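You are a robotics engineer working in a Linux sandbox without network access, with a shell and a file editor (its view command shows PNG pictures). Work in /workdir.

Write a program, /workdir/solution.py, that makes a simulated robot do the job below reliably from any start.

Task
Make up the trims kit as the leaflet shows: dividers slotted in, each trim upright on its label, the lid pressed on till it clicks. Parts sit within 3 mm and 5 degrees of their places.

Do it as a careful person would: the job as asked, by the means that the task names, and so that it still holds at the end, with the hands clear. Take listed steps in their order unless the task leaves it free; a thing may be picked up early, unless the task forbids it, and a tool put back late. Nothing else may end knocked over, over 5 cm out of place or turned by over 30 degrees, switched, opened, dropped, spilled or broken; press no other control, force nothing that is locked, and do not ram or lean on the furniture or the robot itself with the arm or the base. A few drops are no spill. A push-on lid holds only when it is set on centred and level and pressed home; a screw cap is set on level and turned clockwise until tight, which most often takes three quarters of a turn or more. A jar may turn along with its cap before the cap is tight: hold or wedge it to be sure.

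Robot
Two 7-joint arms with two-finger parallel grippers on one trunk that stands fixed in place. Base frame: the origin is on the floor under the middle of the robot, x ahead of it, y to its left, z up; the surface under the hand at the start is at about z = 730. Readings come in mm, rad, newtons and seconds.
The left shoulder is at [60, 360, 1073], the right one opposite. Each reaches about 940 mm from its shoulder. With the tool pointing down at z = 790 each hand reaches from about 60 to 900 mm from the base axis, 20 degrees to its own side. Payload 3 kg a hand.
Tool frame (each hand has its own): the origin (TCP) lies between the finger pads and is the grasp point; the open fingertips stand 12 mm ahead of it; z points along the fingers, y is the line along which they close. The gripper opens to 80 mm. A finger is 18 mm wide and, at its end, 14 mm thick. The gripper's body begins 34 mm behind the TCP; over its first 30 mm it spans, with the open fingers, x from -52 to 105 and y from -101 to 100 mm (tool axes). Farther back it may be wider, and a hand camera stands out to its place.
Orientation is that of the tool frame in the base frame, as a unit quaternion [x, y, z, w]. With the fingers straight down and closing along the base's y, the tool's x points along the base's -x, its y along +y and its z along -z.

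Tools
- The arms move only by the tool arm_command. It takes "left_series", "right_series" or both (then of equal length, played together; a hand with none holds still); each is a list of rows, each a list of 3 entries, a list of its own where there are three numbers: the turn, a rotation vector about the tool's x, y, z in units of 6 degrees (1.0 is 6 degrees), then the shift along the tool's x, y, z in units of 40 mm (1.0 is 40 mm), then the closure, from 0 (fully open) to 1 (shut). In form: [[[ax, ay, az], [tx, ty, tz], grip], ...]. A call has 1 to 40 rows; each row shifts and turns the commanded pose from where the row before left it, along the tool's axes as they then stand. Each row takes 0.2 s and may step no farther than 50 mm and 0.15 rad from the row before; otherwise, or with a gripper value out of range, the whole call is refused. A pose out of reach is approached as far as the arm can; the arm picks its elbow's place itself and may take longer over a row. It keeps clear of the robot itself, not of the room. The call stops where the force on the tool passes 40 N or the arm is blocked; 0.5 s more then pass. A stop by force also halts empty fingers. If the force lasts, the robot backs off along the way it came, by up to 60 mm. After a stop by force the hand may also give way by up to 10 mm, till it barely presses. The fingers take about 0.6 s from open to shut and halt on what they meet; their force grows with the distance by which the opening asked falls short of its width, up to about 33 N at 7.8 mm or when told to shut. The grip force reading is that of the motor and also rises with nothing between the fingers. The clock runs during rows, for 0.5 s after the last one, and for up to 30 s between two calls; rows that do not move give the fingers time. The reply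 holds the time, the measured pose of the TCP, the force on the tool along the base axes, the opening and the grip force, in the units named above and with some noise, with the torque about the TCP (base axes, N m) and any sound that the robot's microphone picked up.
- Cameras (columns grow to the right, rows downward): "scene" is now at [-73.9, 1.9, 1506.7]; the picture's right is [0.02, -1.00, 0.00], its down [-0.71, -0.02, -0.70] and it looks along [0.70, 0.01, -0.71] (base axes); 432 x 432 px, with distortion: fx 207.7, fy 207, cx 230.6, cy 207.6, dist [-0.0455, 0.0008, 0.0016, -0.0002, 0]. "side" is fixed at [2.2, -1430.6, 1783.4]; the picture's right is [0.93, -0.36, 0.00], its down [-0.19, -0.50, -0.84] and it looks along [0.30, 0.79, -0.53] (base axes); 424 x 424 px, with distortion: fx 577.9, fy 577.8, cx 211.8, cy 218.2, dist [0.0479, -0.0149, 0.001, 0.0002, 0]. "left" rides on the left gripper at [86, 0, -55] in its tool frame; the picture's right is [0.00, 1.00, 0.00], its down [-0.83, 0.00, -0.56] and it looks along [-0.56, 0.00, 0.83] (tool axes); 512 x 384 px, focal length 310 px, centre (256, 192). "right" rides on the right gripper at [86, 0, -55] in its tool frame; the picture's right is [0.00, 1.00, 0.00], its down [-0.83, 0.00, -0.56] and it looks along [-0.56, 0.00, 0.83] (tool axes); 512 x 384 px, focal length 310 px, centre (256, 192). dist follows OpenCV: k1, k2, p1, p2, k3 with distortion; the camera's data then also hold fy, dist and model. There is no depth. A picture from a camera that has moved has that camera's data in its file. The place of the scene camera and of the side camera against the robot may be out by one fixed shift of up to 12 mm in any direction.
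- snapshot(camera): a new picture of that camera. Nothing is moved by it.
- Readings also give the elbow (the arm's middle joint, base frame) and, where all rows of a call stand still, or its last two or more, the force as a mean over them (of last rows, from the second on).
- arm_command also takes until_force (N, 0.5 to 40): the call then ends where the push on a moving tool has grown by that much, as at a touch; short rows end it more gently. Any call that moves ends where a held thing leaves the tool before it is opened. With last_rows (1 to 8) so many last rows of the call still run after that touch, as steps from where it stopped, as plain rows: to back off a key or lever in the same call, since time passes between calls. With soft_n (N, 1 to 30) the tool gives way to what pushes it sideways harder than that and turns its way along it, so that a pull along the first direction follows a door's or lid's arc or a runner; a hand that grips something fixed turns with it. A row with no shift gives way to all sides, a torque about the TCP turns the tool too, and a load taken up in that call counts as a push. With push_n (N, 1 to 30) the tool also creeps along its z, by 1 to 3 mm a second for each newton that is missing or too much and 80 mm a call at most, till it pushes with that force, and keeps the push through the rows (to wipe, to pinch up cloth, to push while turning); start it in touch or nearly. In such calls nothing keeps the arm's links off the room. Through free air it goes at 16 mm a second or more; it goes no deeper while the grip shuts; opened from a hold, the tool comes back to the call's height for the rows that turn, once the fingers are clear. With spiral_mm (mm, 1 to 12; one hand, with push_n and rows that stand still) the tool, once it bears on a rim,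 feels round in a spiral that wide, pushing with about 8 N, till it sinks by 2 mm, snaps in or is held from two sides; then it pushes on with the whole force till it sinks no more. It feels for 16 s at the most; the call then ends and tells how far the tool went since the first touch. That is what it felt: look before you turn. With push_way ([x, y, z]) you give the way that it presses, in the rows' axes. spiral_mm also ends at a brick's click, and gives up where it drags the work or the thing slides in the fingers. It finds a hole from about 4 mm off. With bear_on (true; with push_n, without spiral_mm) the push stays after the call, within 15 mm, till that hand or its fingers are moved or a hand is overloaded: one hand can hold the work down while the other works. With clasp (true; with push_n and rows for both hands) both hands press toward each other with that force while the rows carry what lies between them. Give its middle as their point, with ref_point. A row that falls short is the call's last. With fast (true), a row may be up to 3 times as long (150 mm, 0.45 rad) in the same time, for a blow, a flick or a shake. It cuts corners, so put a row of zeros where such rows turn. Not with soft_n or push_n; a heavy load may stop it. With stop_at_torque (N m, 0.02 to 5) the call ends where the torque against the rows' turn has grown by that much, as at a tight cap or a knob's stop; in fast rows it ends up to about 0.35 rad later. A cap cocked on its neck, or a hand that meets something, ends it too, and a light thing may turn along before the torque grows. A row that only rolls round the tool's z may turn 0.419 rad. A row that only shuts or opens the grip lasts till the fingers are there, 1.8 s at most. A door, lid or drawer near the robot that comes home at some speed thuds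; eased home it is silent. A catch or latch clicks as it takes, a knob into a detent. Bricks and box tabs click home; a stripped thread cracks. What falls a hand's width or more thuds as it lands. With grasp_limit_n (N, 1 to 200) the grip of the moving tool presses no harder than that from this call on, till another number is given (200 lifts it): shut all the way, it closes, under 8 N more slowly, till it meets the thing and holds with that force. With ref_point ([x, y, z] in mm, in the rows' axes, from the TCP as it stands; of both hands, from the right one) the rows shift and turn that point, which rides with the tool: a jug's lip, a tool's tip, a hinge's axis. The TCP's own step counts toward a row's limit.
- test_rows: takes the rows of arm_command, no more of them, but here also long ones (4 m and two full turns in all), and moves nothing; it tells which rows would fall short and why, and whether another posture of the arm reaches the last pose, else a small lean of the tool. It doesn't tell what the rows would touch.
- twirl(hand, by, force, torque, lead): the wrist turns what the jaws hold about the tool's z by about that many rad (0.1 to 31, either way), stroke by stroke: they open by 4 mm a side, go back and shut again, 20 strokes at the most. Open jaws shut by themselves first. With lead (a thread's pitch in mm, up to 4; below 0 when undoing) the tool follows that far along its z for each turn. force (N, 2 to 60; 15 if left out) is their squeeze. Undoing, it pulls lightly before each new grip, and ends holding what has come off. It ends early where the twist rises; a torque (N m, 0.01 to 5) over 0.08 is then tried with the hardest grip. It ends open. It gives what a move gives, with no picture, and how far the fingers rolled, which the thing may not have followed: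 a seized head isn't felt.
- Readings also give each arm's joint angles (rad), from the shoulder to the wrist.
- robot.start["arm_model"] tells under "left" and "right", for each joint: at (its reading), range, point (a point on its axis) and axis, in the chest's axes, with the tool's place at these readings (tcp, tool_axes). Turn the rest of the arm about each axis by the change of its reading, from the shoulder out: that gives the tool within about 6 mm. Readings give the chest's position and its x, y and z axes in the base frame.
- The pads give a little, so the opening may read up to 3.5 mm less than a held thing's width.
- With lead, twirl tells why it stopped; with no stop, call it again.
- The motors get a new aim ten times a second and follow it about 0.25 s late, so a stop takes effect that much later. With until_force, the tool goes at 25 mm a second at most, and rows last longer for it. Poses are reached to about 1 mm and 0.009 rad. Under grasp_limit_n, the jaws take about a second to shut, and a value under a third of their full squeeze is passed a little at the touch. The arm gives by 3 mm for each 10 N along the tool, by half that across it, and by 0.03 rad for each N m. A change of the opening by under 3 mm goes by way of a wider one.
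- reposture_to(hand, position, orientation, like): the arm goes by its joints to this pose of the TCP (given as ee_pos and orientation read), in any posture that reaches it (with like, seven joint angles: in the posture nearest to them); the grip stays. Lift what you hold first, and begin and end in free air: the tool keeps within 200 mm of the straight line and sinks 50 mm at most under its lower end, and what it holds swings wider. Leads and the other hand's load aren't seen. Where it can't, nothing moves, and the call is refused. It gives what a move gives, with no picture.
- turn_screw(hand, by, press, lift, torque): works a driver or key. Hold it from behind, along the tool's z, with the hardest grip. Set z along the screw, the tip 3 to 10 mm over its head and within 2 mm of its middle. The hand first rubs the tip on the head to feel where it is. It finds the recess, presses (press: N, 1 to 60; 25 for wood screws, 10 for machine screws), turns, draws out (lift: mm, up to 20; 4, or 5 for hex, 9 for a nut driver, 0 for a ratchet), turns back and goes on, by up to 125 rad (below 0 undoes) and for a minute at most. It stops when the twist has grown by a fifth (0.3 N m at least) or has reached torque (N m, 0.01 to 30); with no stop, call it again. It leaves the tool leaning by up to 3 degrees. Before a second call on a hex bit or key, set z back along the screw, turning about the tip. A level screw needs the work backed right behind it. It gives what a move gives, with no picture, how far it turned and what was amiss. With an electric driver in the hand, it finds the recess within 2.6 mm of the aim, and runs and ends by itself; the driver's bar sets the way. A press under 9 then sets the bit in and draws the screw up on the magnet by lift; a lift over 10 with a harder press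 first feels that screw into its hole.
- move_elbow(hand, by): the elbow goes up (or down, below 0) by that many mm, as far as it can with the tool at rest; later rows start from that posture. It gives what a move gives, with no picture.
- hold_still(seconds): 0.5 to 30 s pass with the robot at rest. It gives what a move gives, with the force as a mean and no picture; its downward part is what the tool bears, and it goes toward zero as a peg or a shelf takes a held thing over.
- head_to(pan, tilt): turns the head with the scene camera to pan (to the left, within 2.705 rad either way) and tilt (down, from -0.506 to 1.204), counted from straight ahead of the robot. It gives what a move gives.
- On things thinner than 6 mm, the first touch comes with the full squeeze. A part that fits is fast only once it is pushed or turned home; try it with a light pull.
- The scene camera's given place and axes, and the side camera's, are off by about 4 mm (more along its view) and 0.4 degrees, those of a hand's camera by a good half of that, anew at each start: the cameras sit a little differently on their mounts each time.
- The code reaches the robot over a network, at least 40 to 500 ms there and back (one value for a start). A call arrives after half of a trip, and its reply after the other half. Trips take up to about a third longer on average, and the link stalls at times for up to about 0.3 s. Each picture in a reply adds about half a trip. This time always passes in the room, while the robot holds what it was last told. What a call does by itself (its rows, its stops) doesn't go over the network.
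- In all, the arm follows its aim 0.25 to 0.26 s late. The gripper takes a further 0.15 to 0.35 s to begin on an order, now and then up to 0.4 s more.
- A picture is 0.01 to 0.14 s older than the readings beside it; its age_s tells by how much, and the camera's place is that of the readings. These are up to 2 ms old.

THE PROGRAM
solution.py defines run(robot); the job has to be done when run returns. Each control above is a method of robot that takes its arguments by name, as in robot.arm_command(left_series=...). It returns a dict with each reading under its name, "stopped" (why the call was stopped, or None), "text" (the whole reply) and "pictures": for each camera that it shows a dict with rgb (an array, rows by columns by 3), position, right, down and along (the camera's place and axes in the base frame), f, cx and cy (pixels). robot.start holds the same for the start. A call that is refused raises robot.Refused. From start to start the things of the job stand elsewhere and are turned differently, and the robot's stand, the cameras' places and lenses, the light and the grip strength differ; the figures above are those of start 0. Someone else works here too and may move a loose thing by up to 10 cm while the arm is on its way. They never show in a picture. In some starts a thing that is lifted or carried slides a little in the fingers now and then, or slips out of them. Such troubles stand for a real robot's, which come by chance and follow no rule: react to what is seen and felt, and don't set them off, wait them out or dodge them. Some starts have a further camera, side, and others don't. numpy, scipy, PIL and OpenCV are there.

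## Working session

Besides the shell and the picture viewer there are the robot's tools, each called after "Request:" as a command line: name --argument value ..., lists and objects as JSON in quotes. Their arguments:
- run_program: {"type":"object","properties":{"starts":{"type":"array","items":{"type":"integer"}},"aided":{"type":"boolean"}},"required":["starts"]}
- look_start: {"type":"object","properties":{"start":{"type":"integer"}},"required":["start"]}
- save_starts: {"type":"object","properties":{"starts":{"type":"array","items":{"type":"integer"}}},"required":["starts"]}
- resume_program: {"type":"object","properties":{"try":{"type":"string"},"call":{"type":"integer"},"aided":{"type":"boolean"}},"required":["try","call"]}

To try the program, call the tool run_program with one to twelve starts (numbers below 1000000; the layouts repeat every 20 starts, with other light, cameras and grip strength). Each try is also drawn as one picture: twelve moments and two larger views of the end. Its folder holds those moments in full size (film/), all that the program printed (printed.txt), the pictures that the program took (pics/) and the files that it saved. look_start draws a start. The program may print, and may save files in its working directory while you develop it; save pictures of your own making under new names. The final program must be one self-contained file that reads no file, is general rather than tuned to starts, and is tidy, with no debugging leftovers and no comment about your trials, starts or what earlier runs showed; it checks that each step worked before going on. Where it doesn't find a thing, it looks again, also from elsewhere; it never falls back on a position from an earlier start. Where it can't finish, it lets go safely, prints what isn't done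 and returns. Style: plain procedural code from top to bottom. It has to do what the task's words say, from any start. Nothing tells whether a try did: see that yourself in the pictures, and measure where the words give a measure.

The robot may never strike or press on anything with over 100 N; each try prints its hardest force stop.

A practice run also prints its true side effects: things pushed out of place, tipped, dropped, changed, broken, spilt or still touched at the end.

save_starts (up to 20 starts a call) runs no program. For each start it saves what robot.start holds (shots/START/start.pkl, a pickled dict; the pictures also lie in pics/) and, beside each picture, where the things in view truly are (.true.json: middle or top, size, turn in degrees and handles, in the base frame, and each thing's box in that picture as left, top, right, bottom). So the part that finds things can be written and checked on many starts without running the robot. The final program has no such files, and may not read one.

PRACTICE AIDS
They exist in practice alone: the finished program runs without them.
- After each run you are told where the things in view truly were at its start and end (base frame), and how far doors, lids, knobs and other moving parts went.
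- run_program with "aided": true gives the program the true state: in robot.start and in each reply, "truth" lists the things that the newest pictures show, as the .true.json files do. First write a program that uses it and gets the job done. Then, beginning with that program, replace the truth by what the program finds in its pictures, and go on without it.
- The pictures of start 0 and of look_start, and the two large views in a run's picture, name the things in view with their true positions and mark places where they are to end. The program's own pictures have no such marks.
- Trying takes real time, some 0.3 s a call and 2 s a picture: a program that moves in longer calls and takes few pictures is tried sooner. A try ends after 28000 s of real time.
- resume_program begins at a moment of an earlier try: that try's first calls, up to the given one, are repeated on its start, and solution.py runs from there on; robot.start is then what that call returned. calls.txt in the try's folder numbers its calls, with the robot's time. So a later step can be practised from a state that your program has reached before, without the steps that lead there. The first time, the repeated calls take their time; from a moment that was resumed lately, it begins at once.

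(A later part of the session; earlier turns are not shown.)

```bash
cd /workdir && ls && ls dev runs && cat dev/a_motion.py && cat dev/vlib.py
```

```text
dev
mont.py
pics
runs
shots
solution.py
start0
tools_list.py
v
dev:
a_motion.py
stats.py
vlib.py
x1.py
x2.py
x3.py
x4.py
x5.py
xlib.py

runs:
002_start0
003_start0
004_start1
005_start1
006_start21
006_start22
006_start25
006_start26
006_start27
006_start33
import numpy as np, cv2, pickle
from types import SimpleNamespace
from scipy.spatial.transform import Rotation

TABLE = 730.0
DOWN = np.diag([-1.0, 1.0, -1.0])
SHOULDER = {"left": np.array([60.0, 360.0, 1073.0]), "right": np.array([60.0, -360.0, 1073.0])}
MID_TWIST = {"left": -np.pi / 4, "right": np.pi / 4}

def rotation(vector):
    return Rotation.from_rotvec(vector).as_matrix()

def rotvec(R):
    return Rotation.from_matrix(R).as_rotvec()

def wrap(angle):
    return (angle + np.pi) % (2 * np.pi) - np.pi

def attitude(yaw, lean=(0.0, 0.0)):
    return rotation([lean[0], lean[1], 0]) @ rotation([0, 0, yaw]) @ DOWN

def pitched(yaw, pitch):
    return attitude(yaw, (pitch * np.sin(yaw), -pitch * np.cos(yaw)))

def yaw_and_lean(R):
    up = -R[:, 2]
    lean = np.array([-up[1], up[0], 0.0]) / np.sinc(np.arccos(np.clip(up[2], -1, 1)) / np.pi)
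    flat = rotation(-lean) @ R @ DOWN
    return np.arctan2(flat[1, 0], flat[0, 0]), lean[:2]

def easy_yaw(hand, p):
    d = p - SHOULDER[hand]
    return np.arctan2(d[1], d[0]) + MID_TWIST[hand]

def measured(job, hand):
    return np.array(job.reply[hand + "_ee_pos"], float), Rotation.from_quat(job.reply[hand + "_orientation"]).as_matrix()

def begin(robot):
    job = SimpleNamespace(robot=robot, reply=robot.start, aim={}, grip={"left": 0.0, "right": 0.0})
    for hand in SHOULDER:
        job.aim[hand] = measured(job, hand)
    return job

def line(hand, start, goal, step=30.0, turn=0.12):
    (p0, R0), (p1, R1) = start, goal
    (y0, l0), (y1, l1) = yaw_and_lean(R0), yaw_and_lean(R1)
    y0 = easy_yaw(hand, p0) + wrap(y0 - easy_yaw(hand, p0))
    y1 = easy_yaw(hand, p1) + wrap(y1 - easy_yaw(hand, p1))
    count = max(1, int(np.ceil(max(np.linalg.norm(p1 - p0) / step, np.hypot(y1 - y0, np.linalg.norm(l1 - l0)) / turn))))
    shares = np.r_[0.4, np.ones(count), 0.5, 0.15] if count > 2 else np.ones(count)
    return [(p0 + s * (p1 - p0), attitude(y0 + s * (y1 - y0), l0 + s * (l1 - l0))) for s in np.cumsum(shares) / shares.sum()]

def rows_for(start, poses, grip):
    rows = []
    for (p0, R0), (p1, R1) in zip([start] + poses, poses):
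        rows.append([(np.degrees(rotvec(R0.T @ R1)) / 6).tolist(), (R0.T @ (p1 - p0) / 40).tolist(), float(grip)])
    return rows

def play(job, hand, poses, **options):
    for i in range(0, len(poses), 40):
        part = poses[i:i + 40]
        job.reply = job.robot.arm_command(**{hand + "_series": rows_for(job.aim[hand], part, job.grip[hand])}, **options)
        job.aim[hand] = part[-1]
        if job.reply["stopped"]:
            job.aim[hand] = measured(job, hand)
            return False
    return True

def glide(job, hand, p, R=None, step=30.0, **options):
    R = job.aim[hand][1] if R is None else R
    ok = play(job, hand, line(hand, job.aim[hand], (np.array(p, float), R), step), **options)
    show(job, hand, 'glide', p, R)
    return ok

def set_gap(job, hand, gap, **options):
    job.grip[hand] = float(np.clip(1 - gap / 80, 0, 1))
    play(job, hand, [job.aim[hand]], **options)
    show(job, hand, 'gap %s' % gap, *job.aim[hand])

def show(job, hand, tag, p, R):
    r = job.reply; q, Q = measured(job, hand)
    extra = [l for l in r['text'].split('\n') if not l.startswith(('left_', 'right_', 'chest', 'head', 't:')) and 'joints allow' not in l]
    print(tag, hand[0], r['t'], np.round(p, 1), 'err', np.round(q - p, 1), np.round(np.degrees(rotvec(Q @ R.T)), 1), 'F', r[hand + '_force'], 'gap', r[hand + '_finger_gap'], r[hand + '_gripper_force'], r['stopped'] or '', extra or '')

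def snap(job, hand, name):
    r = job.robot.snapshot(camera=hand)
    p = r['pictures'][hand]
    cv2.imwrite(name + '.png', p['rgb'][:, :, ::-1])
    pickle.dump((p, dict(truth=r.get('truth'), pose=measured(job, hand), gap=job.reply[hand + '_finger_gap'], hand=hand)), open(name + '.pkl', 'wb'))
    return r

np.set_printoptions(suppress=True, precision=2, linewidth=170)
import numpy as np, cv2, pickle
def load(f):
    return pickle.load(open(f,'rb'))
def proj(p,X):
    d=np.asarray(X,float)-p['position']
    x=d@p['right'];y=d@p['down'];z=d@p['along']
    return np.stack([p['cx']+p['f']*x/z,p['cy']+p['f']*y/z],-1)
def back(p,uv,z):
    uv=np.asarray(uv,float)
    d=p['along']+((uv[...,0:1]-p['cx'])*p['right']+(uv[...,1:2]-p['cy'])*p['down'])/p['f']
    return p['position']+d*((z-p['position'][2])/d[...,2:3])
def rect(p,o,ex,ey,w,h,s,off=0.0):
    a=(np.arange(int(w*s))+.5)/s-w/2;b=(np.arange(int(h*s))+.5)/s-h/2
    X=np.array(o)+a[None,:,None]*np.array(ex)+b[:,None,None]*np.array(ey)
    uv=(proj(p,X)-off).astype(np.float32)
    return cv2.remap(p['rgb'],uv[...,0],uv[...,1],cv2.INTER_CUBIC)
def grid(im,w,h,s,step=10):
    im=im.copy()
    for v in np.arange(-(w//2//step)*step,w/2,step):
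        x=int((v+w/2)*s); im[::4,x]=(0,255,255); cv2.putText(im,str(int(v)),(x,12),0,.35,(255,255,255),1)
    for v in np.arange(-(h//2//step)*step,h/2,step):
        y=int((v+h/2)*s); im[y,::4]=(0,255,255); cv2.putText(im,str(int(v)),(0,y),0,.35,(255,255,255),1)
    return im
```

```bash
cd /workdir && cat dev/x5.py && cat dev/x4.py && cat tools_list.py && cat mont.py
```

```text
def both(job,goals):
    paths={h:line(h,job.aim[h],g,40) for h,g in goals.items()}
    n=max(len(p) for p in paths.values())
    paths={h:p+[p[-1]]*(n-len(p)) for h,p in paths.items()}
    job.reply=job.robot.arm_command(**{h+'_series':rows_for(job.aim[h],p,job.grip[h]) for h,p in paths.items()})
    for h in goals: job.aim[h]=paths[h][-1]
    if job.reply['stopped']: print(job.reply['stopped'])
CAM=np.array([86.,0,-55]); AX=np.array([-.5625,0,.8268])
def view(target,yaw,pitch,dist):
    R=pitched(yaw,pitch); return np.array(target,float)-R@(AX*dist+CAM),R
def reach(h,p,R):
    f=p-R[:,2]*207; d=SHOULDER[h]-f; a=d@R[:,2]; return np.hypot(np.linalg.norm(d-a*R[:,2])-88,a)
def run(robot):
    job=begin(robot); rad=np.radians; R=pitched(0,rad(-15)); T={}
    def keep(r):
        for t in r['truth']: T[t['name']]=t
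    for i,(x,yr,yl) in enumerate([(460,-480,160),(460,-160,480),(710,-160,480),(710,-480,160)]):
        both(job,{'right':(np.array([x,yr,985.]),R),'left':(np.array([x,yl,985.]),R)})
        keep(snap(job,'right','s%dr'%i)); keep(snap(job,'left','s%dl'%i))
    park={'right':(np.array([480,-450,960.]),attitude(0)),'left':(np.array([480,450,960.]),attitude(0))}
    both(job,park)
    c=np.array(T['trims case']['centre'][:2]+[736])
    def ok(h,p,R): return reach(h,p,R)<705 and abs(wrap(yaw_and_lean(R)[0]-easy_yaw(h,p)))<rad(148) and p[0]<T['trims kit leaflet']['centre'][0]-130
    T.setdefault('trims kit leaflet',dict(centre=[T['long divider']['centre'][0]+375]))
    h='right'
    for i,(yaw,pitch,dist) in enumerate([(-60,-12,215),(20,-15,235),(100,-12,215),(180,-5,200)]):
        p,R=view(c,rad(yaw),rad(pitch),dist)
        if ok(h,p,R): glide(job,h,p,R,40); keep(snap(job,h,'c%dr'%i))
    d=np.array(T['long divider']['centre'])+[45,0,20]
    p,R=view(d,rad(90),rad(-25),215); glide(job,h,p,R,40); snap(job,h,'d0r')
    l=T['trims case lid']; d=np.array(l['centre'])
    p,R=view(d,0,0,240); glide(job,h,p,R,40); snap(job,h,'l0r')
    both(job,park)
    rng=np.random.default_rng(int(c[0]))
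    trims=[t for n,t in T.items() if any(w in n for w in('spool','tube','roll','pot','tin'))]
    trims.sort(key=lambda t:-(2*(t['tilt']>5)+1.5*('tin' in t['name'])+.5*('white' in t['name'])+rng.random()))
    trims=sorted(trims[:5],key=lambda t:t['centre'][1]); last='right'
    for i,t in enumerate(trims):
        h='left' if t['centre'][1]>0 else 'right'
        if h!=last: both(job,park); last=h
        for k in range(200):
            R=pitched(rad(rng.uniform(-1,1)*(100 if k<30 else 30)),0 if k<60 else rad(25)); p=np.array(t['centre'])-R[:,2]*(65 if k<100 else 90)
            if ok(h,p,R) or k>150: break
        glide(job,h,p,R,40); snap(job,h,'t%d%s'%(i,h[0]))
def tr(job,name,near=None):
    c=[t for t in job.reply['truth'] if t['name']==name]
    if near is not None: c.sort(key=lambda t:np.linalg.norm(np.array(t['centre'][:2])-near[:2]))
    return c[0] if c else None
def run(robot):
    job=begin(robot); h='left'; rad=np.radians
    set_gap(job,h,36)
    for yaw in (0,90,45):
        R=attitude(rad(yaw))
        glide(job,h,[420,660,800],R)
        for depth in ((4,10,16,20,24,28,33) if yaw!=90 else (4,16,28)):
            glide(job,h,[420,660,742-depth],R)
            play(job,h,[(np.array([420,660-3.*i,742-depth]),R) for i in range(1,30)],until_force=3)
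            q,_=measured(job,h); print('PROBE',yaw,depth,q,job.reply['left_force'],job.reply['stopped'])
            glide(job,h,[420,660,742-depth],R)
        glide(job,h,[420,660,800],R)
    glide(job,h,[380,480,800],attitude(0))
    glide(job,h,[380,480,735],attitude(0),step=2,until_force=3)
    glide(job,h,[380,480,900],attitude(0))
    h='right'; R=attitude(rad(90))
    set_gap(job,h,18)
    glide(job,h,[608,-355,820],R); snap(job,h,'a0')
    glide(job,h,[608,-355,773],R,step=5,until_force=5)
    set_gap(job,h,0); snap(job,h,'a1')
    glide(job,h,[608,-355,850],R); snap(job,h,'a2')
    glide(job,h,[678,-40,825],R); r=snap(job,h,'a3'); print([t for t in r['truth'] if 'div' in t['name'] or t['name']=='trims case'])
    glide(job,h,[678,-40,760],R,step=3,until_force=10); snap(job,h,'a4')
    set_gap(job,h,18)
    glide(job,h,[678,-40,850],R); r=snap(job,h,'a5'); print([t for t in r['truth'] if 'div' in t['name'] or t['name']=='trims case'])
    for (x,y),cy in zip([(641,-295),(671,-415),(701,-295)],(61.1,0,-61.1)):
        R=attitude(rad(90))
        glide(job,h,[x,y-20,830],R)
        glide(job,h,[x,y-20,773],R,step=5,until_force=5)
        set_gap(job,h,0)
        glide(job,h,[x,y-20,850],R); snap(job,h,'b%d'%x)
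        R=attitude(0)
        glide(job,h,[678-20,-40+cy,850],R)
        glide(job,h,[678-20,-40+cy,825],R); snap(job,h,'c%d'%x)
        glide(job,h,[678-20,-40+cy,760],R,step=3,until_force=10)
        set_gap(job,h,14)
        glide(job,h,[678-20,-40+cy,850],R); r=snap(job,h,'d%d'%x); print([t for t in r['truth'] if 'div' in t['name'] or t['name']=='trims case'])
    # tin
    R=attitude(rad(42)); set_gap(job,h,50)
    glide(job,h,[548,-106,820],R); snap(job,h,'t0')
    glide(job,h,[548,-106,758-7+12],R,step=5,until_force=5)
    set_gap(job,h,0); snap(job,h,'t1')
    glide(job,h,[548,-106,840],R); snap(job,h,'t2')
    c=np.array([678-33.75,-40-91.7]); 
    glide(job,h,[*c,840],R); glide(job,h,[*c,800],R); snap(job,h,'t3')
    glide(job,h,[*c,760],R,step=2,until_force=3); r=snap(job,h,'t4'); print([t for t in r['truth'] if 'tin' in t['name'] or t['name']=='trims case'])
    set_gap(job,h,38)
    glide(job,h,[*c,840],R,step=8); r=snap(job,h,'t5'); print([t for t in r['truth'] if 'tin' in t['name'] or t['name']=='trims case'])
    # lid
    R=attitude(rad(90)); set_gap(job,h,40)
    glide(job,h,[801,-355,840],R); snap(job,h,'l0')
    glide(job,h,[801,-355,755],R,step=3,until_force=4)
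    glide(job,h,job.aim[h][0]+[0,0,3],R)
    set_gap(job,h,0); snap(job,h,'l1')
    glide(job,h,[801,-355,850],R); snap(job,h,'l2')
    glide(job,h,[678,-40,850],R); glide(job,h,[678,-40,820],R); snap(job,h,'l3')
    for f in (3,5,8,10,10):
        glide(job,h,job.aim[h][0]-[0,0,30],R,step=2,until_force=f); 
    r=snap(job,h,'l4'); print([t for t in r['truth'] if 'lid' in t['name'] or t['name']=='trims case'])
    set_gap(job,h,40)
    glide(job,h,[678,-40,900],R); r=snap(job,h,'l5'); print([t for t in r['truth'] if 'lid' in t['name'] or t['name']=='trims case'])
import json,glob,pickle
for s in range(20):
    th={}
    for f in sorted(glob.glob(f'shots/{s}/pics/*.true.json')):
        for t in json.load(open(f))['things']:
            th[(t['name'],tuple(t['centre']))]=t
    d=pickle.load(open(f'shots/{s}/start.pkl','rb'))
    print('== start',s,list(d['pictures']),d['left_ee_pos'],d['right_ee_pos'],d['chest position'],d['head pan, tilt'])
    for k in sorted(th):
        t=th[k]; print('  ',t['name'],[int(v) for v in t['centre']],[int(v) for v in t['size']],int(t['yaw']),t['tilt'],t['foot_top_z'], {a:b for a,b in t.items() if a not in('name','centre','size','yaw','tilt','foot_top_z','box')} or '')
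import sys,cv2,numpy as np
def mont(files,out,cols,scale=1.0):
    ims=[cv2.imread(f) for f in files]
    ims=[cv2.resize(i,None,fx=scale,fy=scale,interpolation=cv2.INTER_CUBIC) for i in ims]
    h=max(i.shape[0] for i in ims); w=max(i.shape[1] for i in ims)
    rows=(len(ims)+cols-1)//cols
    M=np.zeros((rows*h,cols*w,3),np.uint8)
    for k,i in enumerate(ims):
        M[(k//cols)*h:(k//cols)*h+i.shape[0],(k%cols)*w:(k%cols)*w+i.shape[1]]=i
    cv2.imwrite(out,M)
if __name__=='__main__':
    mont(sys.argv[4:],sys.argv[1],int(sys.argv[2]),float(sys.argv[3]))
```

```bash
cd /workdir && python3 tools_list.py | cut -c1-110 | grep -v divider | head -330
```

```text
== start 0 ['scene', 'right', 'left', 'side'] [479.5, 326.8, 1053.3] [491.2, -175.4, 997.7] [0.1, 0.2, 1073.1]
   elastic roll [588, 302, 753] [34, 34, 30] 144 0 [738.0, 768.0] 
   needle tube [796, 424, 757] [24, 24, 39] -8 0 [738.0, 777.0] 
   orange button pot [457, 45, 748] [34, 34, 36] -124 0 [730.0, 766.0] 
   press stud tin [465, 183, 744] [34, 34, 28] -36 0 [730.0, 758.0] 
   size label roll [611, 240, 753] [34, 34, 30] -127 0 [738.0, 768.0] 
   small blue spool [527, 153, 749] [28, 28, 38] -122 0 [730.0, 768.0] 
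   small pink spool [578, 359, 757] [28, 28, 38] -90 0 [738.0, 776.0] 
   small red spool [424, 357, 749] [28, 28, 38] 51 0 [730.0, 768.0] 
   small white spool [692, 528, 749] [28, 28, 38] -12 0 [730.0, 768.0] 
   trims case [682, 23, 756] [250, 138, 52] -103 0 [730.0, 782.0] 
   trims case lid [751, -305, 752] [255, 143, 28] -90 0 [738.0, 766.0] 
   trims kit parts board [683, -305, 740] [270, 290, 20] -90 0 [730.0, 750.0] 
== start 1 ['scene', 'right', 'left', 'side'] [590.1, 282.6, 1051.3] [582.7, -237.4, 985.0] [-0.1, -0.1, 1073.
   elastic roll [729, 438, 745] [34, 34, 30] -57 0 [730.0, 760.0] 
   needle tube [813, -42, 749] [24, 24, 39] 152 0 [730.0, 769.0] 
   orange button pot [690, 195, 756] [34, 34, 36] 93 0 [738.0, 774.0] 
   press stud tin [548, -106, 744] [34, 34, 28] 76 0 [730.0, 758.0] 
   size label roll [793, 96, 745] [34, 34, 30] 112 0 [730.0, 760.0] 
   small blue spool [455, 289, 749] [28, 28, 38] -62 0 [730.0, 768.0] 
   small pink spool [609, 284, 757] [28, 28, 38] -87 0 [738.0, 776.0] 
   small red spool [900, 219, 744] [28, 28, 38] 96 90 [726.0, 761.0] 
   small white spool [477, -11, 749] [28, 28, 38] 143 0 [730.0, 768.0] 
   trims case [678, -40, 756] [250, 138, 52] -90 0 [730.0, 782.0] 
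   trims case lid [801, -355, 752] [255, 143, 28] -90 0 [738.0, 766.0] 
   trims kit parts board [733, -355, 740] [270, 290, 20] -90 0 [730.0, 750.0] 
== start 2 ['scene', 'right', 'left', 'side'] [547.6, 5.0, 1001.2] [518.8, -434.8, 1081.8] [-0.1, 0.0, 1072.9]
   elastic roll [472, 51, 745] [34, 34, 30] 22 0 [730.0, 760.0] 
   needle tube [557, 31, 741] [24, 24, 39] -91 88 [724.0, 759.0] 
   orange button pot [760, 190, 756] [34, 34, 36] 170 0 [738.0, 774.0] 
   press stud tin [508, -115, 744] [34, 34, 28] 104 0 [730.0, 758.0] 
   size label roll [782, -4, 753] [34, 34, 30] -179 0 [738.0, 768.0] 
   small blue spool [866, 171, 757] [28, 28, 38] -63 0 [738.0, 776.0] 
   small pink spool [628, 159, 757] [28, 28, 38] -90 0 [738.0, 776.0] 
   small red spool [568, -51, 749] [28, 28, 38] 7 0 [730.0, 768.0] 
   small white spool [824, 95, 757] [28, 28, 38] -92 0 [738.0, 776.0] 
   trims case [693, -205, 756] [250, 138, 52] 22 0 [730.0, 782.0] 
   trims case lid [879, -567, 752] [255, 143, 28] -6 3 [730.0, 774.0] 
   trims kit parts board [733, 125, 734] [270, 290, 8] -90 0 [730.0, 738.0] 
== start 3 ['scene', 'right', 'left', 'side'] [639.1, 245.9, 1055.1] [556.6, -282.2, 1085.9] [-0.2, 0.0, 1073.
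   elastic roll [897, 249, 745] [34, 34, 30] -47 0 [730.0, 760.0] 
   needle tube [768, 182, 757] [24, 24, 39] 168 0 [738.0, 777.0] 
   orange button pot [495, 172, 748] [34, 34, 36] -166 0 [730.0, 766.0] 
   press stud tin [563, 94, 744] [34, 34, 28] 115 0 [730.0, 758.0] 
   purple button pot [703, 377, 756] [34, 34, 36] -90 0 [738.0, 774.0] 
   size label roll [618, 461, 745] [34, 34, 30] 63 0 [730.0, 760.0] 
   small blue spool [804, 77, 749] [28, 28, 38] -90 0 [730.0, 768.0] 
   small pink spool [628, 309, 757] [28, 28, 38] -90 0 [738.0, 776.0] 
   small red spool [440, 338, 749] [28, 28, 38] -109 0 [730.0, 768.0] 
   small white spool [821, 293, 757] [28, 28, 38] -7 0 [738.0, 776.0] 
   trims case [711, -88, 756] [250, 138, 52] -174 0 [730.0, 782.0] 
   trims case lid [801, -355, 752] [255, 143, 28] -90 0 [738.0, 766.0] 
== start 4 ['scene', 'right', 'left', 'side'] [408.7, 39.0, 1076.4] [460.4, -340.0, 1030.9] [0.0, 0.1, 1072.9]
   elastic roll [493, -108, 745] [34, 34, 30] 132 0 [730.0, 760.0] 
   needle tube [653, 46, 757] [24, 24, 39] -11 0 [738.0, 777.0] 
   orange button pot [481, 165, 748] [34, 34, 36] 110 0 [730.0, 766.0] 
   press stud tin [507, 300, 744] [34, 34, 28] 132 0 [730.0, 758.0] 
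   size label roll [464, 33, 745] [34, 34, 30] -121 0 [730.0, 760.0] 
   small blue spool [725, 188, 757] [28, 28, 38] -105 0 [738.0, 776.0] 
   small pink spool [578, 159, 757] [28, 28, 38] -90 0 [738.0, 776.0] 
   small red spool [788, 18, 757] [28, 28, 38] -179 0 [738.0, 776.0] 
   small white spool [746, 14, 757] [28, 28, 38] -90 0 [738.0, 776.0] 
   trims case [481, -253, 756] [250, 138, 52] 4 0 [730.0, 782.0] 
   trims case lid [751, -505, 752] [255, 143, 28] -90 0 [738.0, 766.0] 
   trims kit parts board [683, -505, 740] [270, 290, 20] -90 0 [730.0, 750.0] 
== start 5 ['scene', 'right', 'left', 'side'] [406.2, 58.8, 1054.7] [500.5, -315.1, 1060.7] [0.1, -0.1, 1072.7
   elastic roll [850, -210, 745] [34, 34, 30] -42 0 [730.0, 760.0] 
   needle tube [615, -217, 749] [24, 24, 39] 122 0 [730.0, 769.0] 
   orange button pot [661, -24, 752] [34, 34, 36] -26 19 [728.0, 776.0] 
   press stud tin [675, 334, 744] [34, 34, 28] -87 0 [730.0, 758.0] 
   size label roll [587, 185, 745] [34, 34, 30] 82 0 [730.0, 760.0] 
   small blue spool [800, 106, 757] [28, 28, 38] -8 0 [738.0, 776.0] 
   small pink spool [678, 159, 757] [28, 28, 38] -90 0 [738.0, 776.0] 
   small red spool [491, 48, 749] [28, 28, 38] 89 0 [730.0, 768.0] 
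   small white spool [869, -146, 749] [28, 28, 38] -54 0 [730.0, 768.0] 
   trims case [727, -210, 756] [250, 138, 52] -90 0 [730.0, 782.0] 
   trims case lid [851, -505, 752] [255, 143, 28] -90 0 [738.0, 766.0] 
== start 6 ['scene', 'right', 'left', 'side'] [588.2, 335.2, 1029.2] [545.8, -236.4, 1007.6] [-0.0, -0.1, 1072
   elastic roll [526, 285, 750] [34, 34, 30] -20 19 [728.0, 771.0] 
   needle tube [481, 33, 749] [24, 24, 39] 2 0 [730.0, 769.0] 
   orange button pot [733, 375, 752] [34, 34, 36] 86 19 [729.0, 775.0] 
   press stud tin [764, 104, 752] [34, 34, 28] 135 0 [738.0, 766.0] 
   purple button pot [653, 327, 756] [34, 34, 36] -90 0 [738.0, 774.0] 
   size label roll [821, 195, 753] [34, 34, 30] -67 0 [738.0, 768.0] 
   small blue spool [421, 124, 749] [28, 28, 38] 103 0 [730.0, 768.0] 
   small pink spool [578, 259, 757] [28, 28, 38] -90 0 [738.0, 776.0] 
   small red spool [601, 422, 749] [28, 28, 38] 109 0 [730.0, 768.0] 
   small white spool [450, 228, 749] [28, 28, 38] 79 0 [730.0, 768.0] 
   trims case [428, -88, 756] [250, 138, 52] -10 0 [730.0, 782.0] 
   trims case lid [817, -437, 752] [255, 143, 28] -20 0 [738.0, 766.0] 
== start 7 ['scene', 'right', 'left', 'side'] [557.3, 318.2, 1042.3] [637.2, -240.0, 1002.6] [0.0, -0.2, 1073.
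   elastic roll [552, 182, 753] [34, 34, 30] 102 0 [738.0, 768.0] 
   needle tube [501, -94, 749] [24, 24, 39] -67 0 [730.0, 769.0] 
   orange button pot [431, 125, 748] [34, 34, 36] 1 0 [730.0, 766.0] 
   press stud tin [623, 258, 752] [34, 34, 28] -94 0 [738.0, 766.0] 
   purple button pot [653, 327, 756] [34, 34, 36] -90 0 [738.0, 774.0] 
   size label roll [444, -194, 745] [34, 34, 30] 40 0 [730.0, 760.0] 
   small blue spool [741, 134, 757] [28, 28, 38] -171 0 [738.0, 776.0] 
   small pink spool [578, 259, 757] [28, 28, 38] -90 0 [738.0, 776.0] 
   small red spool [489, 393, 749] [28, 28, 38] -19 0 [730.0, 768.0] 
   small white spool [564, 47, 744] [28, 28, 38] 7 90 [724.0, 763.0] 
   trims case [643, -93, 756] [250, 138, 52] -82 0 [730.0, 782.0] 
   trims case lid [751, -405, 752] [255, 143, 28] -90 0 [738.0, 766.0] 
== start 8 ['scene', 'right', 'left', 'side'] [619.2, 212.4, 1067.0] [501.4, -312.8, 1084.8] [0.1, 0.0, 1072.9
   elastic roll [428, 327, 745] [34, 34, 30] 52 0 [730.0, 760.0] 
   needle tube [737, 355, 749] [24, 24, 39] -150 0 [730.0, 769.0] 
   orange button pot [771, 178, 756] [34, 34, 36] 65 0 [738.0, 774.0] 
   press stud tin [479, -127, 744] [34, 34, 28] -55 0 [730.0, 758.0] 
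   purple button pot [637, 273, 756] [34, 34, 36] -90 0 [738.0, 774.0] 
   size label roll [785, -196, 745] [34, 34, 30] -34 0 [730.0, 760.0] 
   small blue spool [749, 116, 757] [28, 28, 38] -76 0 [738.0, 776.0] 
   small pink spool [562, 206, 757] [28, 28, 38] -90 0 [738.0, 776.0] 
   small red spool [548, 128, 757] [28, 28, 38] 157 0 [738.0, 776.0] 
   small white spool [450, -36, 749] [28, 28, 38] -66 0 [730.0, 768.0] 
   trims case [638, -134, 756] [250, 138, 52] -94 0 [730.0, 782.0] 
   trims case lid [751, -455, 752] [255, 143, 28] -90 0 [738.0, 766.0] 
== start 9 ['scene', 'right', 'left', 'side'] [600.5, 336.1, 1074.3] [524.2, -145.6, 1061.1] [0.1, -0.0, 1073.
   elastic roll [674, 431, 753] [34, 34, 30] -179 0 [738.0, 768.0] 
   needle tube [828, 333, 757] [24, 24, 39] -12 0 [738.0, 777.0] 
   orange button pot [488, 557, 748] [34, 34, 36] 85 0 [730.0, 766.0] 
   press stud tin [591, 209, 744] [34, 34, 28] -54 0 [730.0, 758.0] 
   purple button pot [703, 477, 756] [34, 34, 36] -90 0 [738.0, 774.0] 
   size label roll [792, 467, 753] [34, 34, 30] 64 0 [738.0, 768.0] 
   small blue spool [771, 247, 757] [28, 28, 38] -146 0 [738.0, 776.0] 
   small pink spool [628, 409, 757] [28, 28, 38] -90 0 [738.0, 776.0] 
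   small red spool [734, 176, 749] [28, 28, 38] 164 0 [730.0, 768.0] 
   small white spool [519, 183, 749] [28, 28, 38] -47 0 [730.0, 768.0] 
   trims case [604, 42, 756] [250, 138, 52] 166 0 [730.0, 782.0] 
   trims case lid [855, -305, 750] [255, 143, 28] 83 3 [730.0, 770.0] 
== start 10 ['scene', 'right', 'left', 'side'] [516.6, 291.6, 1060.6] [525.0, -110.2, 1069.4] [0.1, -0.0, 1073
   elastic roll [749, 267, 753] [34, 34, 30] 113 0 [738.0, 768.0] 
   needle tube [471, 402, 749] [24, 24, 39] 39 0 [730.0, 769.0] 
   orange button pot [417, 234, 748] [34, 34, 36] 89 0 [730.0, 766.0] 
   press stud tin [592, 239, 752] [34, 34, 28] -122 0 [738.0, 766.0] 
   purple button pot [653, 427, 756] [34, 34, 36] -90 0 [738.0, 774.0] 
   size label roll [715, -87, 745] [34, 34, 30] 164 0 [730.0, 760.0] 
   small blue spool [785, 327, 757] [28, 28, 38] -16 0 [738.0, 776.0] 
   small pink spool [578, 359, 757] [28, 28, 38] -90 0 [738.0, 776.0] 
   small red spool [779, 395, 757] [28, 28, 38] -101 0 [738.0, 776.0] 
   small white spool [580, 512, 749] [28, 28, 38] -173 0 [730.0, 768.0] 
   trims case [531, 1, 756] [250, 138, 52] -19 0 [730.0, 782.0] 
   trims case lid [794, -430, 749] [255, 143, 28] -107 3 [730.0, 769.0] 
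== start 11 ['scene', 'right', 'left', 'side'] [610.0, 192.3, 1043.1] [615.2, -333.0, 1043.4] [0.0, -0.2, 1073
   elastic roll [814, 180, 753] [34, 34, 30] -78 0 [738.0, 768.0] 
   needle tube [612, 99, 757] [24, 24, 39] 32 0 [738.0, 777.0] 
   orange button pot [779, -155, 748] [34, 34, 36] -12 0 [730.0, 766.0] 
   press stud tin [780, 49, 752] [34, 34, 28] -85 0 [738.0, 766.0] 
   purple button pot [653, 227, 756] [34, 34, 36] -90 0 [738.0, 774.0] 
   size label roll [463, -37, 745] [34, 34, 30] 102 0 [730.0, 760.0] 
   small blue spool [470, 40, 749] [28, 28, 38] 118 0 [730.0, 768.0] 
   small pink spool [578, 159, 757] [28, 28, 38] -90 0 [738.0, 776.0] 
   small red spool [620, 304, 749] [28, 28, 38] -118 0 [730.0, 768.0] 
   small white spool [517, 306, 749] [28, 28, 38] 8 0 [730.0, 768.0] 
   trims case [489, -190, 756] [250, 138, 52] -22 0 [730.0, 782.0] 
   trims case lid [751, -505, 752] [255, 143, 28] -90 0 [738.0, 766.0] 
== start 12 ['scene', 'right', 'left', 'side'] [597.8, 233.0, 1019.8] [580.7, -313.0, 1005.3] [0.0, 0.0, 1073.
   elastic roll [840, -4, 745] [34, 34, 30] -83 0 [730.0, 760.0] 
   needle tube [594, -45, 749] [24, 24, 39] -177 0 [730.0, 769.0] 
   orange button pot [570, 356, 748] [34, 34, 36] 4 0 [730.0, 766.0] 
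   press stud tin [863, 208, 752] [34, 34, 28] 128 0 [738.0, 766.0] 
   purple button pot [703, 277, 756] [34, 34, 36] -90 0 [738.0, 774.0] 
   size label roll [459, 53, 745] [34, 34, 30] -141 0 [730.0, 760.0] 
   small blue spool [705, 122, 757] [28, 28, 38] -46 0 [738.0, 776.0] 
   small pink spool [628, 209, 757] [28, 28, 38] -90 0 [738.0, 776.0] 
   small red spool [519, 82, 749] [28, 28, 38] -18 0 [730.0, 768.0] 
   small white spool [468, 194, 749] [28, 28, 38] 76 0 [730.0, 768.0] 
   trims case [714, -157, 756] [250, 138, 52] 79 0 [730.0, 782.0] 
   trims case lid [801, -455, 752] [255, 143, 28] -90 0 [738.0, 766.0] 
== start 13 ['scene', 'right', 'left', 'side'] [471.8, 431.3, 981.3] [559.7, -134.8, 999.8] [-0.1, 0.1, 1073.1
   elastic roll [739, 426, 753] [34, 34, 30] -167 0 [738.0, 768.0] 
   needle tube [696, 309, 757] [24, 24, 39] -73 0 [738.0, 777.0] 
   orange button pot [483, 192, 748] [34, 34, 36] -82 0 [730.0, 766.0] 
   press stud tin [451, 289, 744] [34, 34, 28] -167 0 [730.0, 758.0] 
   purple button pot [653, 427, 756] [34, 34, 36] -90 0 [738.0, 774.0] 
   size label roll [472, 132, 745] [34, 34, 30] -20 0 [730.0, 760.0] 
   small blue spool [365, 233, 749] [28, 28, 38] 165 0 [730.0, 768.0] 
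   small pink spool [578, 359, 757] [28, 28, 38] -90 0 [738.0, 776.0] 
   small red spool [644, 564, 749] [28, 28, 38] -135 0 [730.0, 768.0] 
   small white spool [724, 147, 744] [28, 28, 38] -14 90 [726.0, 761.0] 
   trims case [658, 11, 756] [250, 138, 52] -38 0 [730.0, 782.0] 
   trims case lid [814, -372, 750] [255, 143, 28] -159 3 [730.0, 770.0] 
== start 14 ['scene', 'right', 'left', 'side'] [470.6, 254.7, 1077.6] [504.1, -125.9, 1031.0] [-0.1, -0.0, 107
   elastic roll [453, 259, 745] [34, 34, 30] -11 0 [730.0, 760.0] 
   needle tube [590, 572, 749] [24, 24, 39] -3 0 [730.0, 769.0] 
   orange button pot [398, 298, 748] [34, 34, 36] 91 0 [730.0, 766.0] 
   press stud tin [716, 312, 752] [34, 34, 28] -14 0 [738.0, 766.0] 
   size label roll [497, 33, 745] [34, 34, 30] -41 0 [730.0, 760.0] 
   small blue spool [807, 362, 757] [28, 28, 38] -55 0 [738.0, 776.0] 
   small pink spool [628, 409, 757] [28, 28, 38] -90 0 [738.0, 776.0] 
   small red spool [521, 204, 749] [28, 28, 38] -125 0 [730.0, 768.0] 
   small white spool [877, 304, 757] [28, 28, 38] 137 0 [738.0, 776.0] 
   trims case [724, 82, 756] [250, 138, 52] 37 0 [730.0, 782.0] 
   trims case lid [805, -297, 752] [255, 143, 28] -90 0 [738.0, 766.0] 
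   trims kit parts board [737, -296, 740] [270, 290, 20] -90 0 [730.0, 750.0] 
== start 15 ['scene', 'right', 'left', 'side'] [634.7, 147.3, 1064.6] [540.1, -288.3, 1006.3] [-0.1, 0.0, 1073
   elastic roll [519, 152, 745] [34, 34, 30] 97 0 [730.0, 760.0] 
   needle tube [666, -123, 749] [24, 24, 39] 95 0 [730.0, 769.0] 
   orange button pot [773, -81, 748] [34, 34, 36] -18 0 [730.0, 766.0] 
   press stud tin [726, -174, 744] [34, 34, 28] -2 0 [730.0, 758.0] 
   size label roll [785, 75, 745] [34, 34, 30] -62 0 [730.0, 760.0] 
   small blue spool [795, -20, 749] [28, 28, 38] 134 0 [730.0, 768.0] 
   small pink spool [578, 309, 757] [28, 28, 38] -90 0 [738.0, 776.0] 
   small red spool [565, 223, 757] [28, 28, 38] 145 0 [738.0, 776.0] 
   small white spool [471, 232, 749] [28, 28, 38] 25 0 [730.0, 768.0] 
   trims case [458, -80, 756] [250, 138, 52] 22 0 [730.0, 782.0] 
   trims case lid [775, -413, 752] [255, 143, 28] 100 3 [730.0, 773.0] 
   trims kit parts board [683, -355, 740] [270, 290, 20] -90 0 [730.0, 750.0] 
== start 16 ['scene', 'right', 'left', 'side'] [584.6, 181.6, 1001.8] [485.8, -205.0, 1018.9] [-0.1, -0.1, 107
   elastic roll [444, 203, 745] [34, 34, 30] -68 0 [730.0, 760.0] 
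   needle tube [804, 379, 757] [24, 24, 39] -123 0 [738.0, 777.0] 
   orange button pot [724, 210, 756] [34, 34, 36] 179 0 [738.0, 774.0] 
   press stud tin [744, -65, 744] [34, 34, 28] 58 0 [730.0, 758.0] 
   size label roll [835, 275, 751] [34, 34, 30] -107 28 [728.0, 775.0] 
   small blue spool [466, 303, 749] [28, 28, 38] -22 0 [730.0, 768.0] 
   small pink spool [578, 359, 757] [28, 28, 38] -90 0 [738.0, 776.0] 
   small red spool [663, 236, 757] [28, 28, 38] 111 0 [738.0, 776.0] 
   small white spool [428, 496, 749] [28, 28, 38] -86 0 [730.0, 768.0] 
   trims case [486, -6, 756] [250, 138, 52] 160 0 [730.0, 782.0] 
   trims case lid [751, -305, 752] [255, 143, 28] -90 0 [738.0, 766.0] 
   trims kit parts board [683, 325, 734] [270, 290, 8] -90 0 [730.0, 738.0] 
== start 17 ['scene', 'right', 'left', 'side'] [549.4, 203.8, 1021.5] [479.8, -225.1, 1052.5] [-0.1, -0.1, 107
   elastic roll [477, 172, 745] [34, 34, 30] -72 0 [730.0, 760.0] 
   needle tube [792, -10, 749] [24, 24, 39] -26 0 [730.0, 769.0] 
   orange button pot [754, 116, 756] [34, 34, 36] 112 0 [738.0, 774.0] 
   press stud tin [793, 207, 752] [34, 34, 28] 163 0 [738.0, 766.0] 
   size label roll [431, 110, 745] [34, 34, 30] -69 0 [730.0, 760.0] 
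   small blue spool [767, 314, 757] [28, 28, 38] -157 0 [738.0, 776.0] 
   small pink spool [570, 289, 757] [28, 28, 38] -93 0 [738.0, 776.0] 
   small red spool [464, 283, 749] [28, 28, 38] -121 0 [730.0, 768.0] 
   small white spool [501, 57, 749] [28, 28, 38] -127 0 [730.0, 768.0] 
   trims case [636, -81, 756] [250, 138, 52] -91 0 [730.0, 782.0] 
   trims case lid [800, -472, 750] [255, 143, 28] 79 3 [730.0, 770.0] 
   trims kit parts board [673, 250, 734] [270, 290, 8] -93 0 [730.0, 738.0] 
== start 18 ['scene', 'right', 'left', 'side'] [486.1, 324.5, 981.8] [575.8, -208.9, 1004.6] [0.0, -0.1, 1073.
   elastic roll [687, 248, 753] [34, 34, 30] 113 0 [738.0, 768.0] 
   needle tube [616, 202, 749] [24, 24, 39] -126 0 [730.0, 769.0] 
   orange button pot [805, 462, 756] [34, 34, 36] 72 0 [738.0, 774.0] 
   press stud tin [575, -13, 744] [34, 34, 28] -54 0 [730.0, 758.0] 
   size label roll [816, 82, 745] [34, 34, 30] -145 0 [730.0, 760.0] 
   small blue spool [518, 298, 749] [28, 28, 38] 33 0 [730.0, 768.0] 
   small pink spool [628, 409, 757] [28, 28, 38] -90 0 [738.0, 776.0] 
   small red spool [600, 352, 757] [28, 28, 38] -6 0 [738.0, 776.0] 
   small white spool [843, 399, 757] [28, 28, 38] -129 0 [738.0, 776.0] 
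   trims case [691, 41, 756] [250, 138, 52] -90 0 [730.0, 782.0] 
   trims case lid [856, -304, 752] [255, 143, 28] -171 0 [738.0, 766.0] 
   trims kit parts board [733, -255, 740] [270, 290, 20] -90 0 [730.0, 750.0] 
== start 19 ['scene', 'right', 'left', 'side'] [596.2, 170.9, 1059.1] [515.0, -290.3, 1006.3] [-0.1, 0.1, 1073
   elastic roll [847, 277, 753] [34, 34, 30] 113 0 [738.0, 768.0] 
   needle tube [524, 108, 749] [24, 24, 39] -113 0 [730.0, 769.0] 
   orange button pot [670, 123, 756] [34, 34, 36] 137 0 [738.0, 774.0] 
   press stud tin [505, 48, 744] [34, 34, 28] 143 0 [730.0, 758.0] 
   purple button pot [703, 277, 756] [34, 34, 36] -90 0 [738.0, 774.0] 
   size label roll [485, 167, 745] [34, 34, 30] -132 0 [730.0, 760.0] 
   small blue spool [848, 156, 757] [28, 28, 38] 35 0 [738.0, 776.0] 
   small pink spool [628, 209, 757] [28, 28, 38] -90 0 [738.0, 776.0] 
   small red spool [809, -2, 744] [28, 28, 38] 10 90 [726.0, 761.0] 
   small white spool [797, 283, 757] [28, 28, 38] 87 0 [738.0, 776.0] 
   trims case [751, -152, 756] [250, 138, 52] -117 0 [730.0, 782.0] 
   trims case lid [801, -455, 752] [255, 143, 28] -90 0 [738.0, 766.0] 
```

```bash
cd /workdir && python3 mont.py v/m1.png 3 0.9 runs/006_start25/s0r.png runs/006_start25/s1r.png runs/006_start25/s3r.png runs/006_start25/s0l.png runs/006_start25/s2r.png runs/006_start25/s3l.png runs/006_start25/c0r.png runs/006_start25/d0r.png runs/006_start25/l0r.png && ls runs/006_start25
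```

```text
c0r.pkl
c0r.png
c1r.pkl
c1r.png
c2r.pkl
c2r.png
c3r.pkl
c3r.png
calls.txt
d0r.pkl
d0r.png
film
film.png
l0r.pkl
l0r.png
pics
printed.txt
s0l.pkl
s0l.png
s0r.pkl
s0r.png
s1l.pkl
s1l.png
s1r.pkl
s1r.png
s2l.pkl
s2l.png
s2r.pkl
s2r.png
s3l.pkl
s3l.png
s3r.pkl
s3r.png
solution.py
t0r.pkl
t0r.png
t1r.pkl
t1r.png
t2l.pkl
t2l.png
t3l.pkl
t3l.png
t4l.pkl
t4l.png
```

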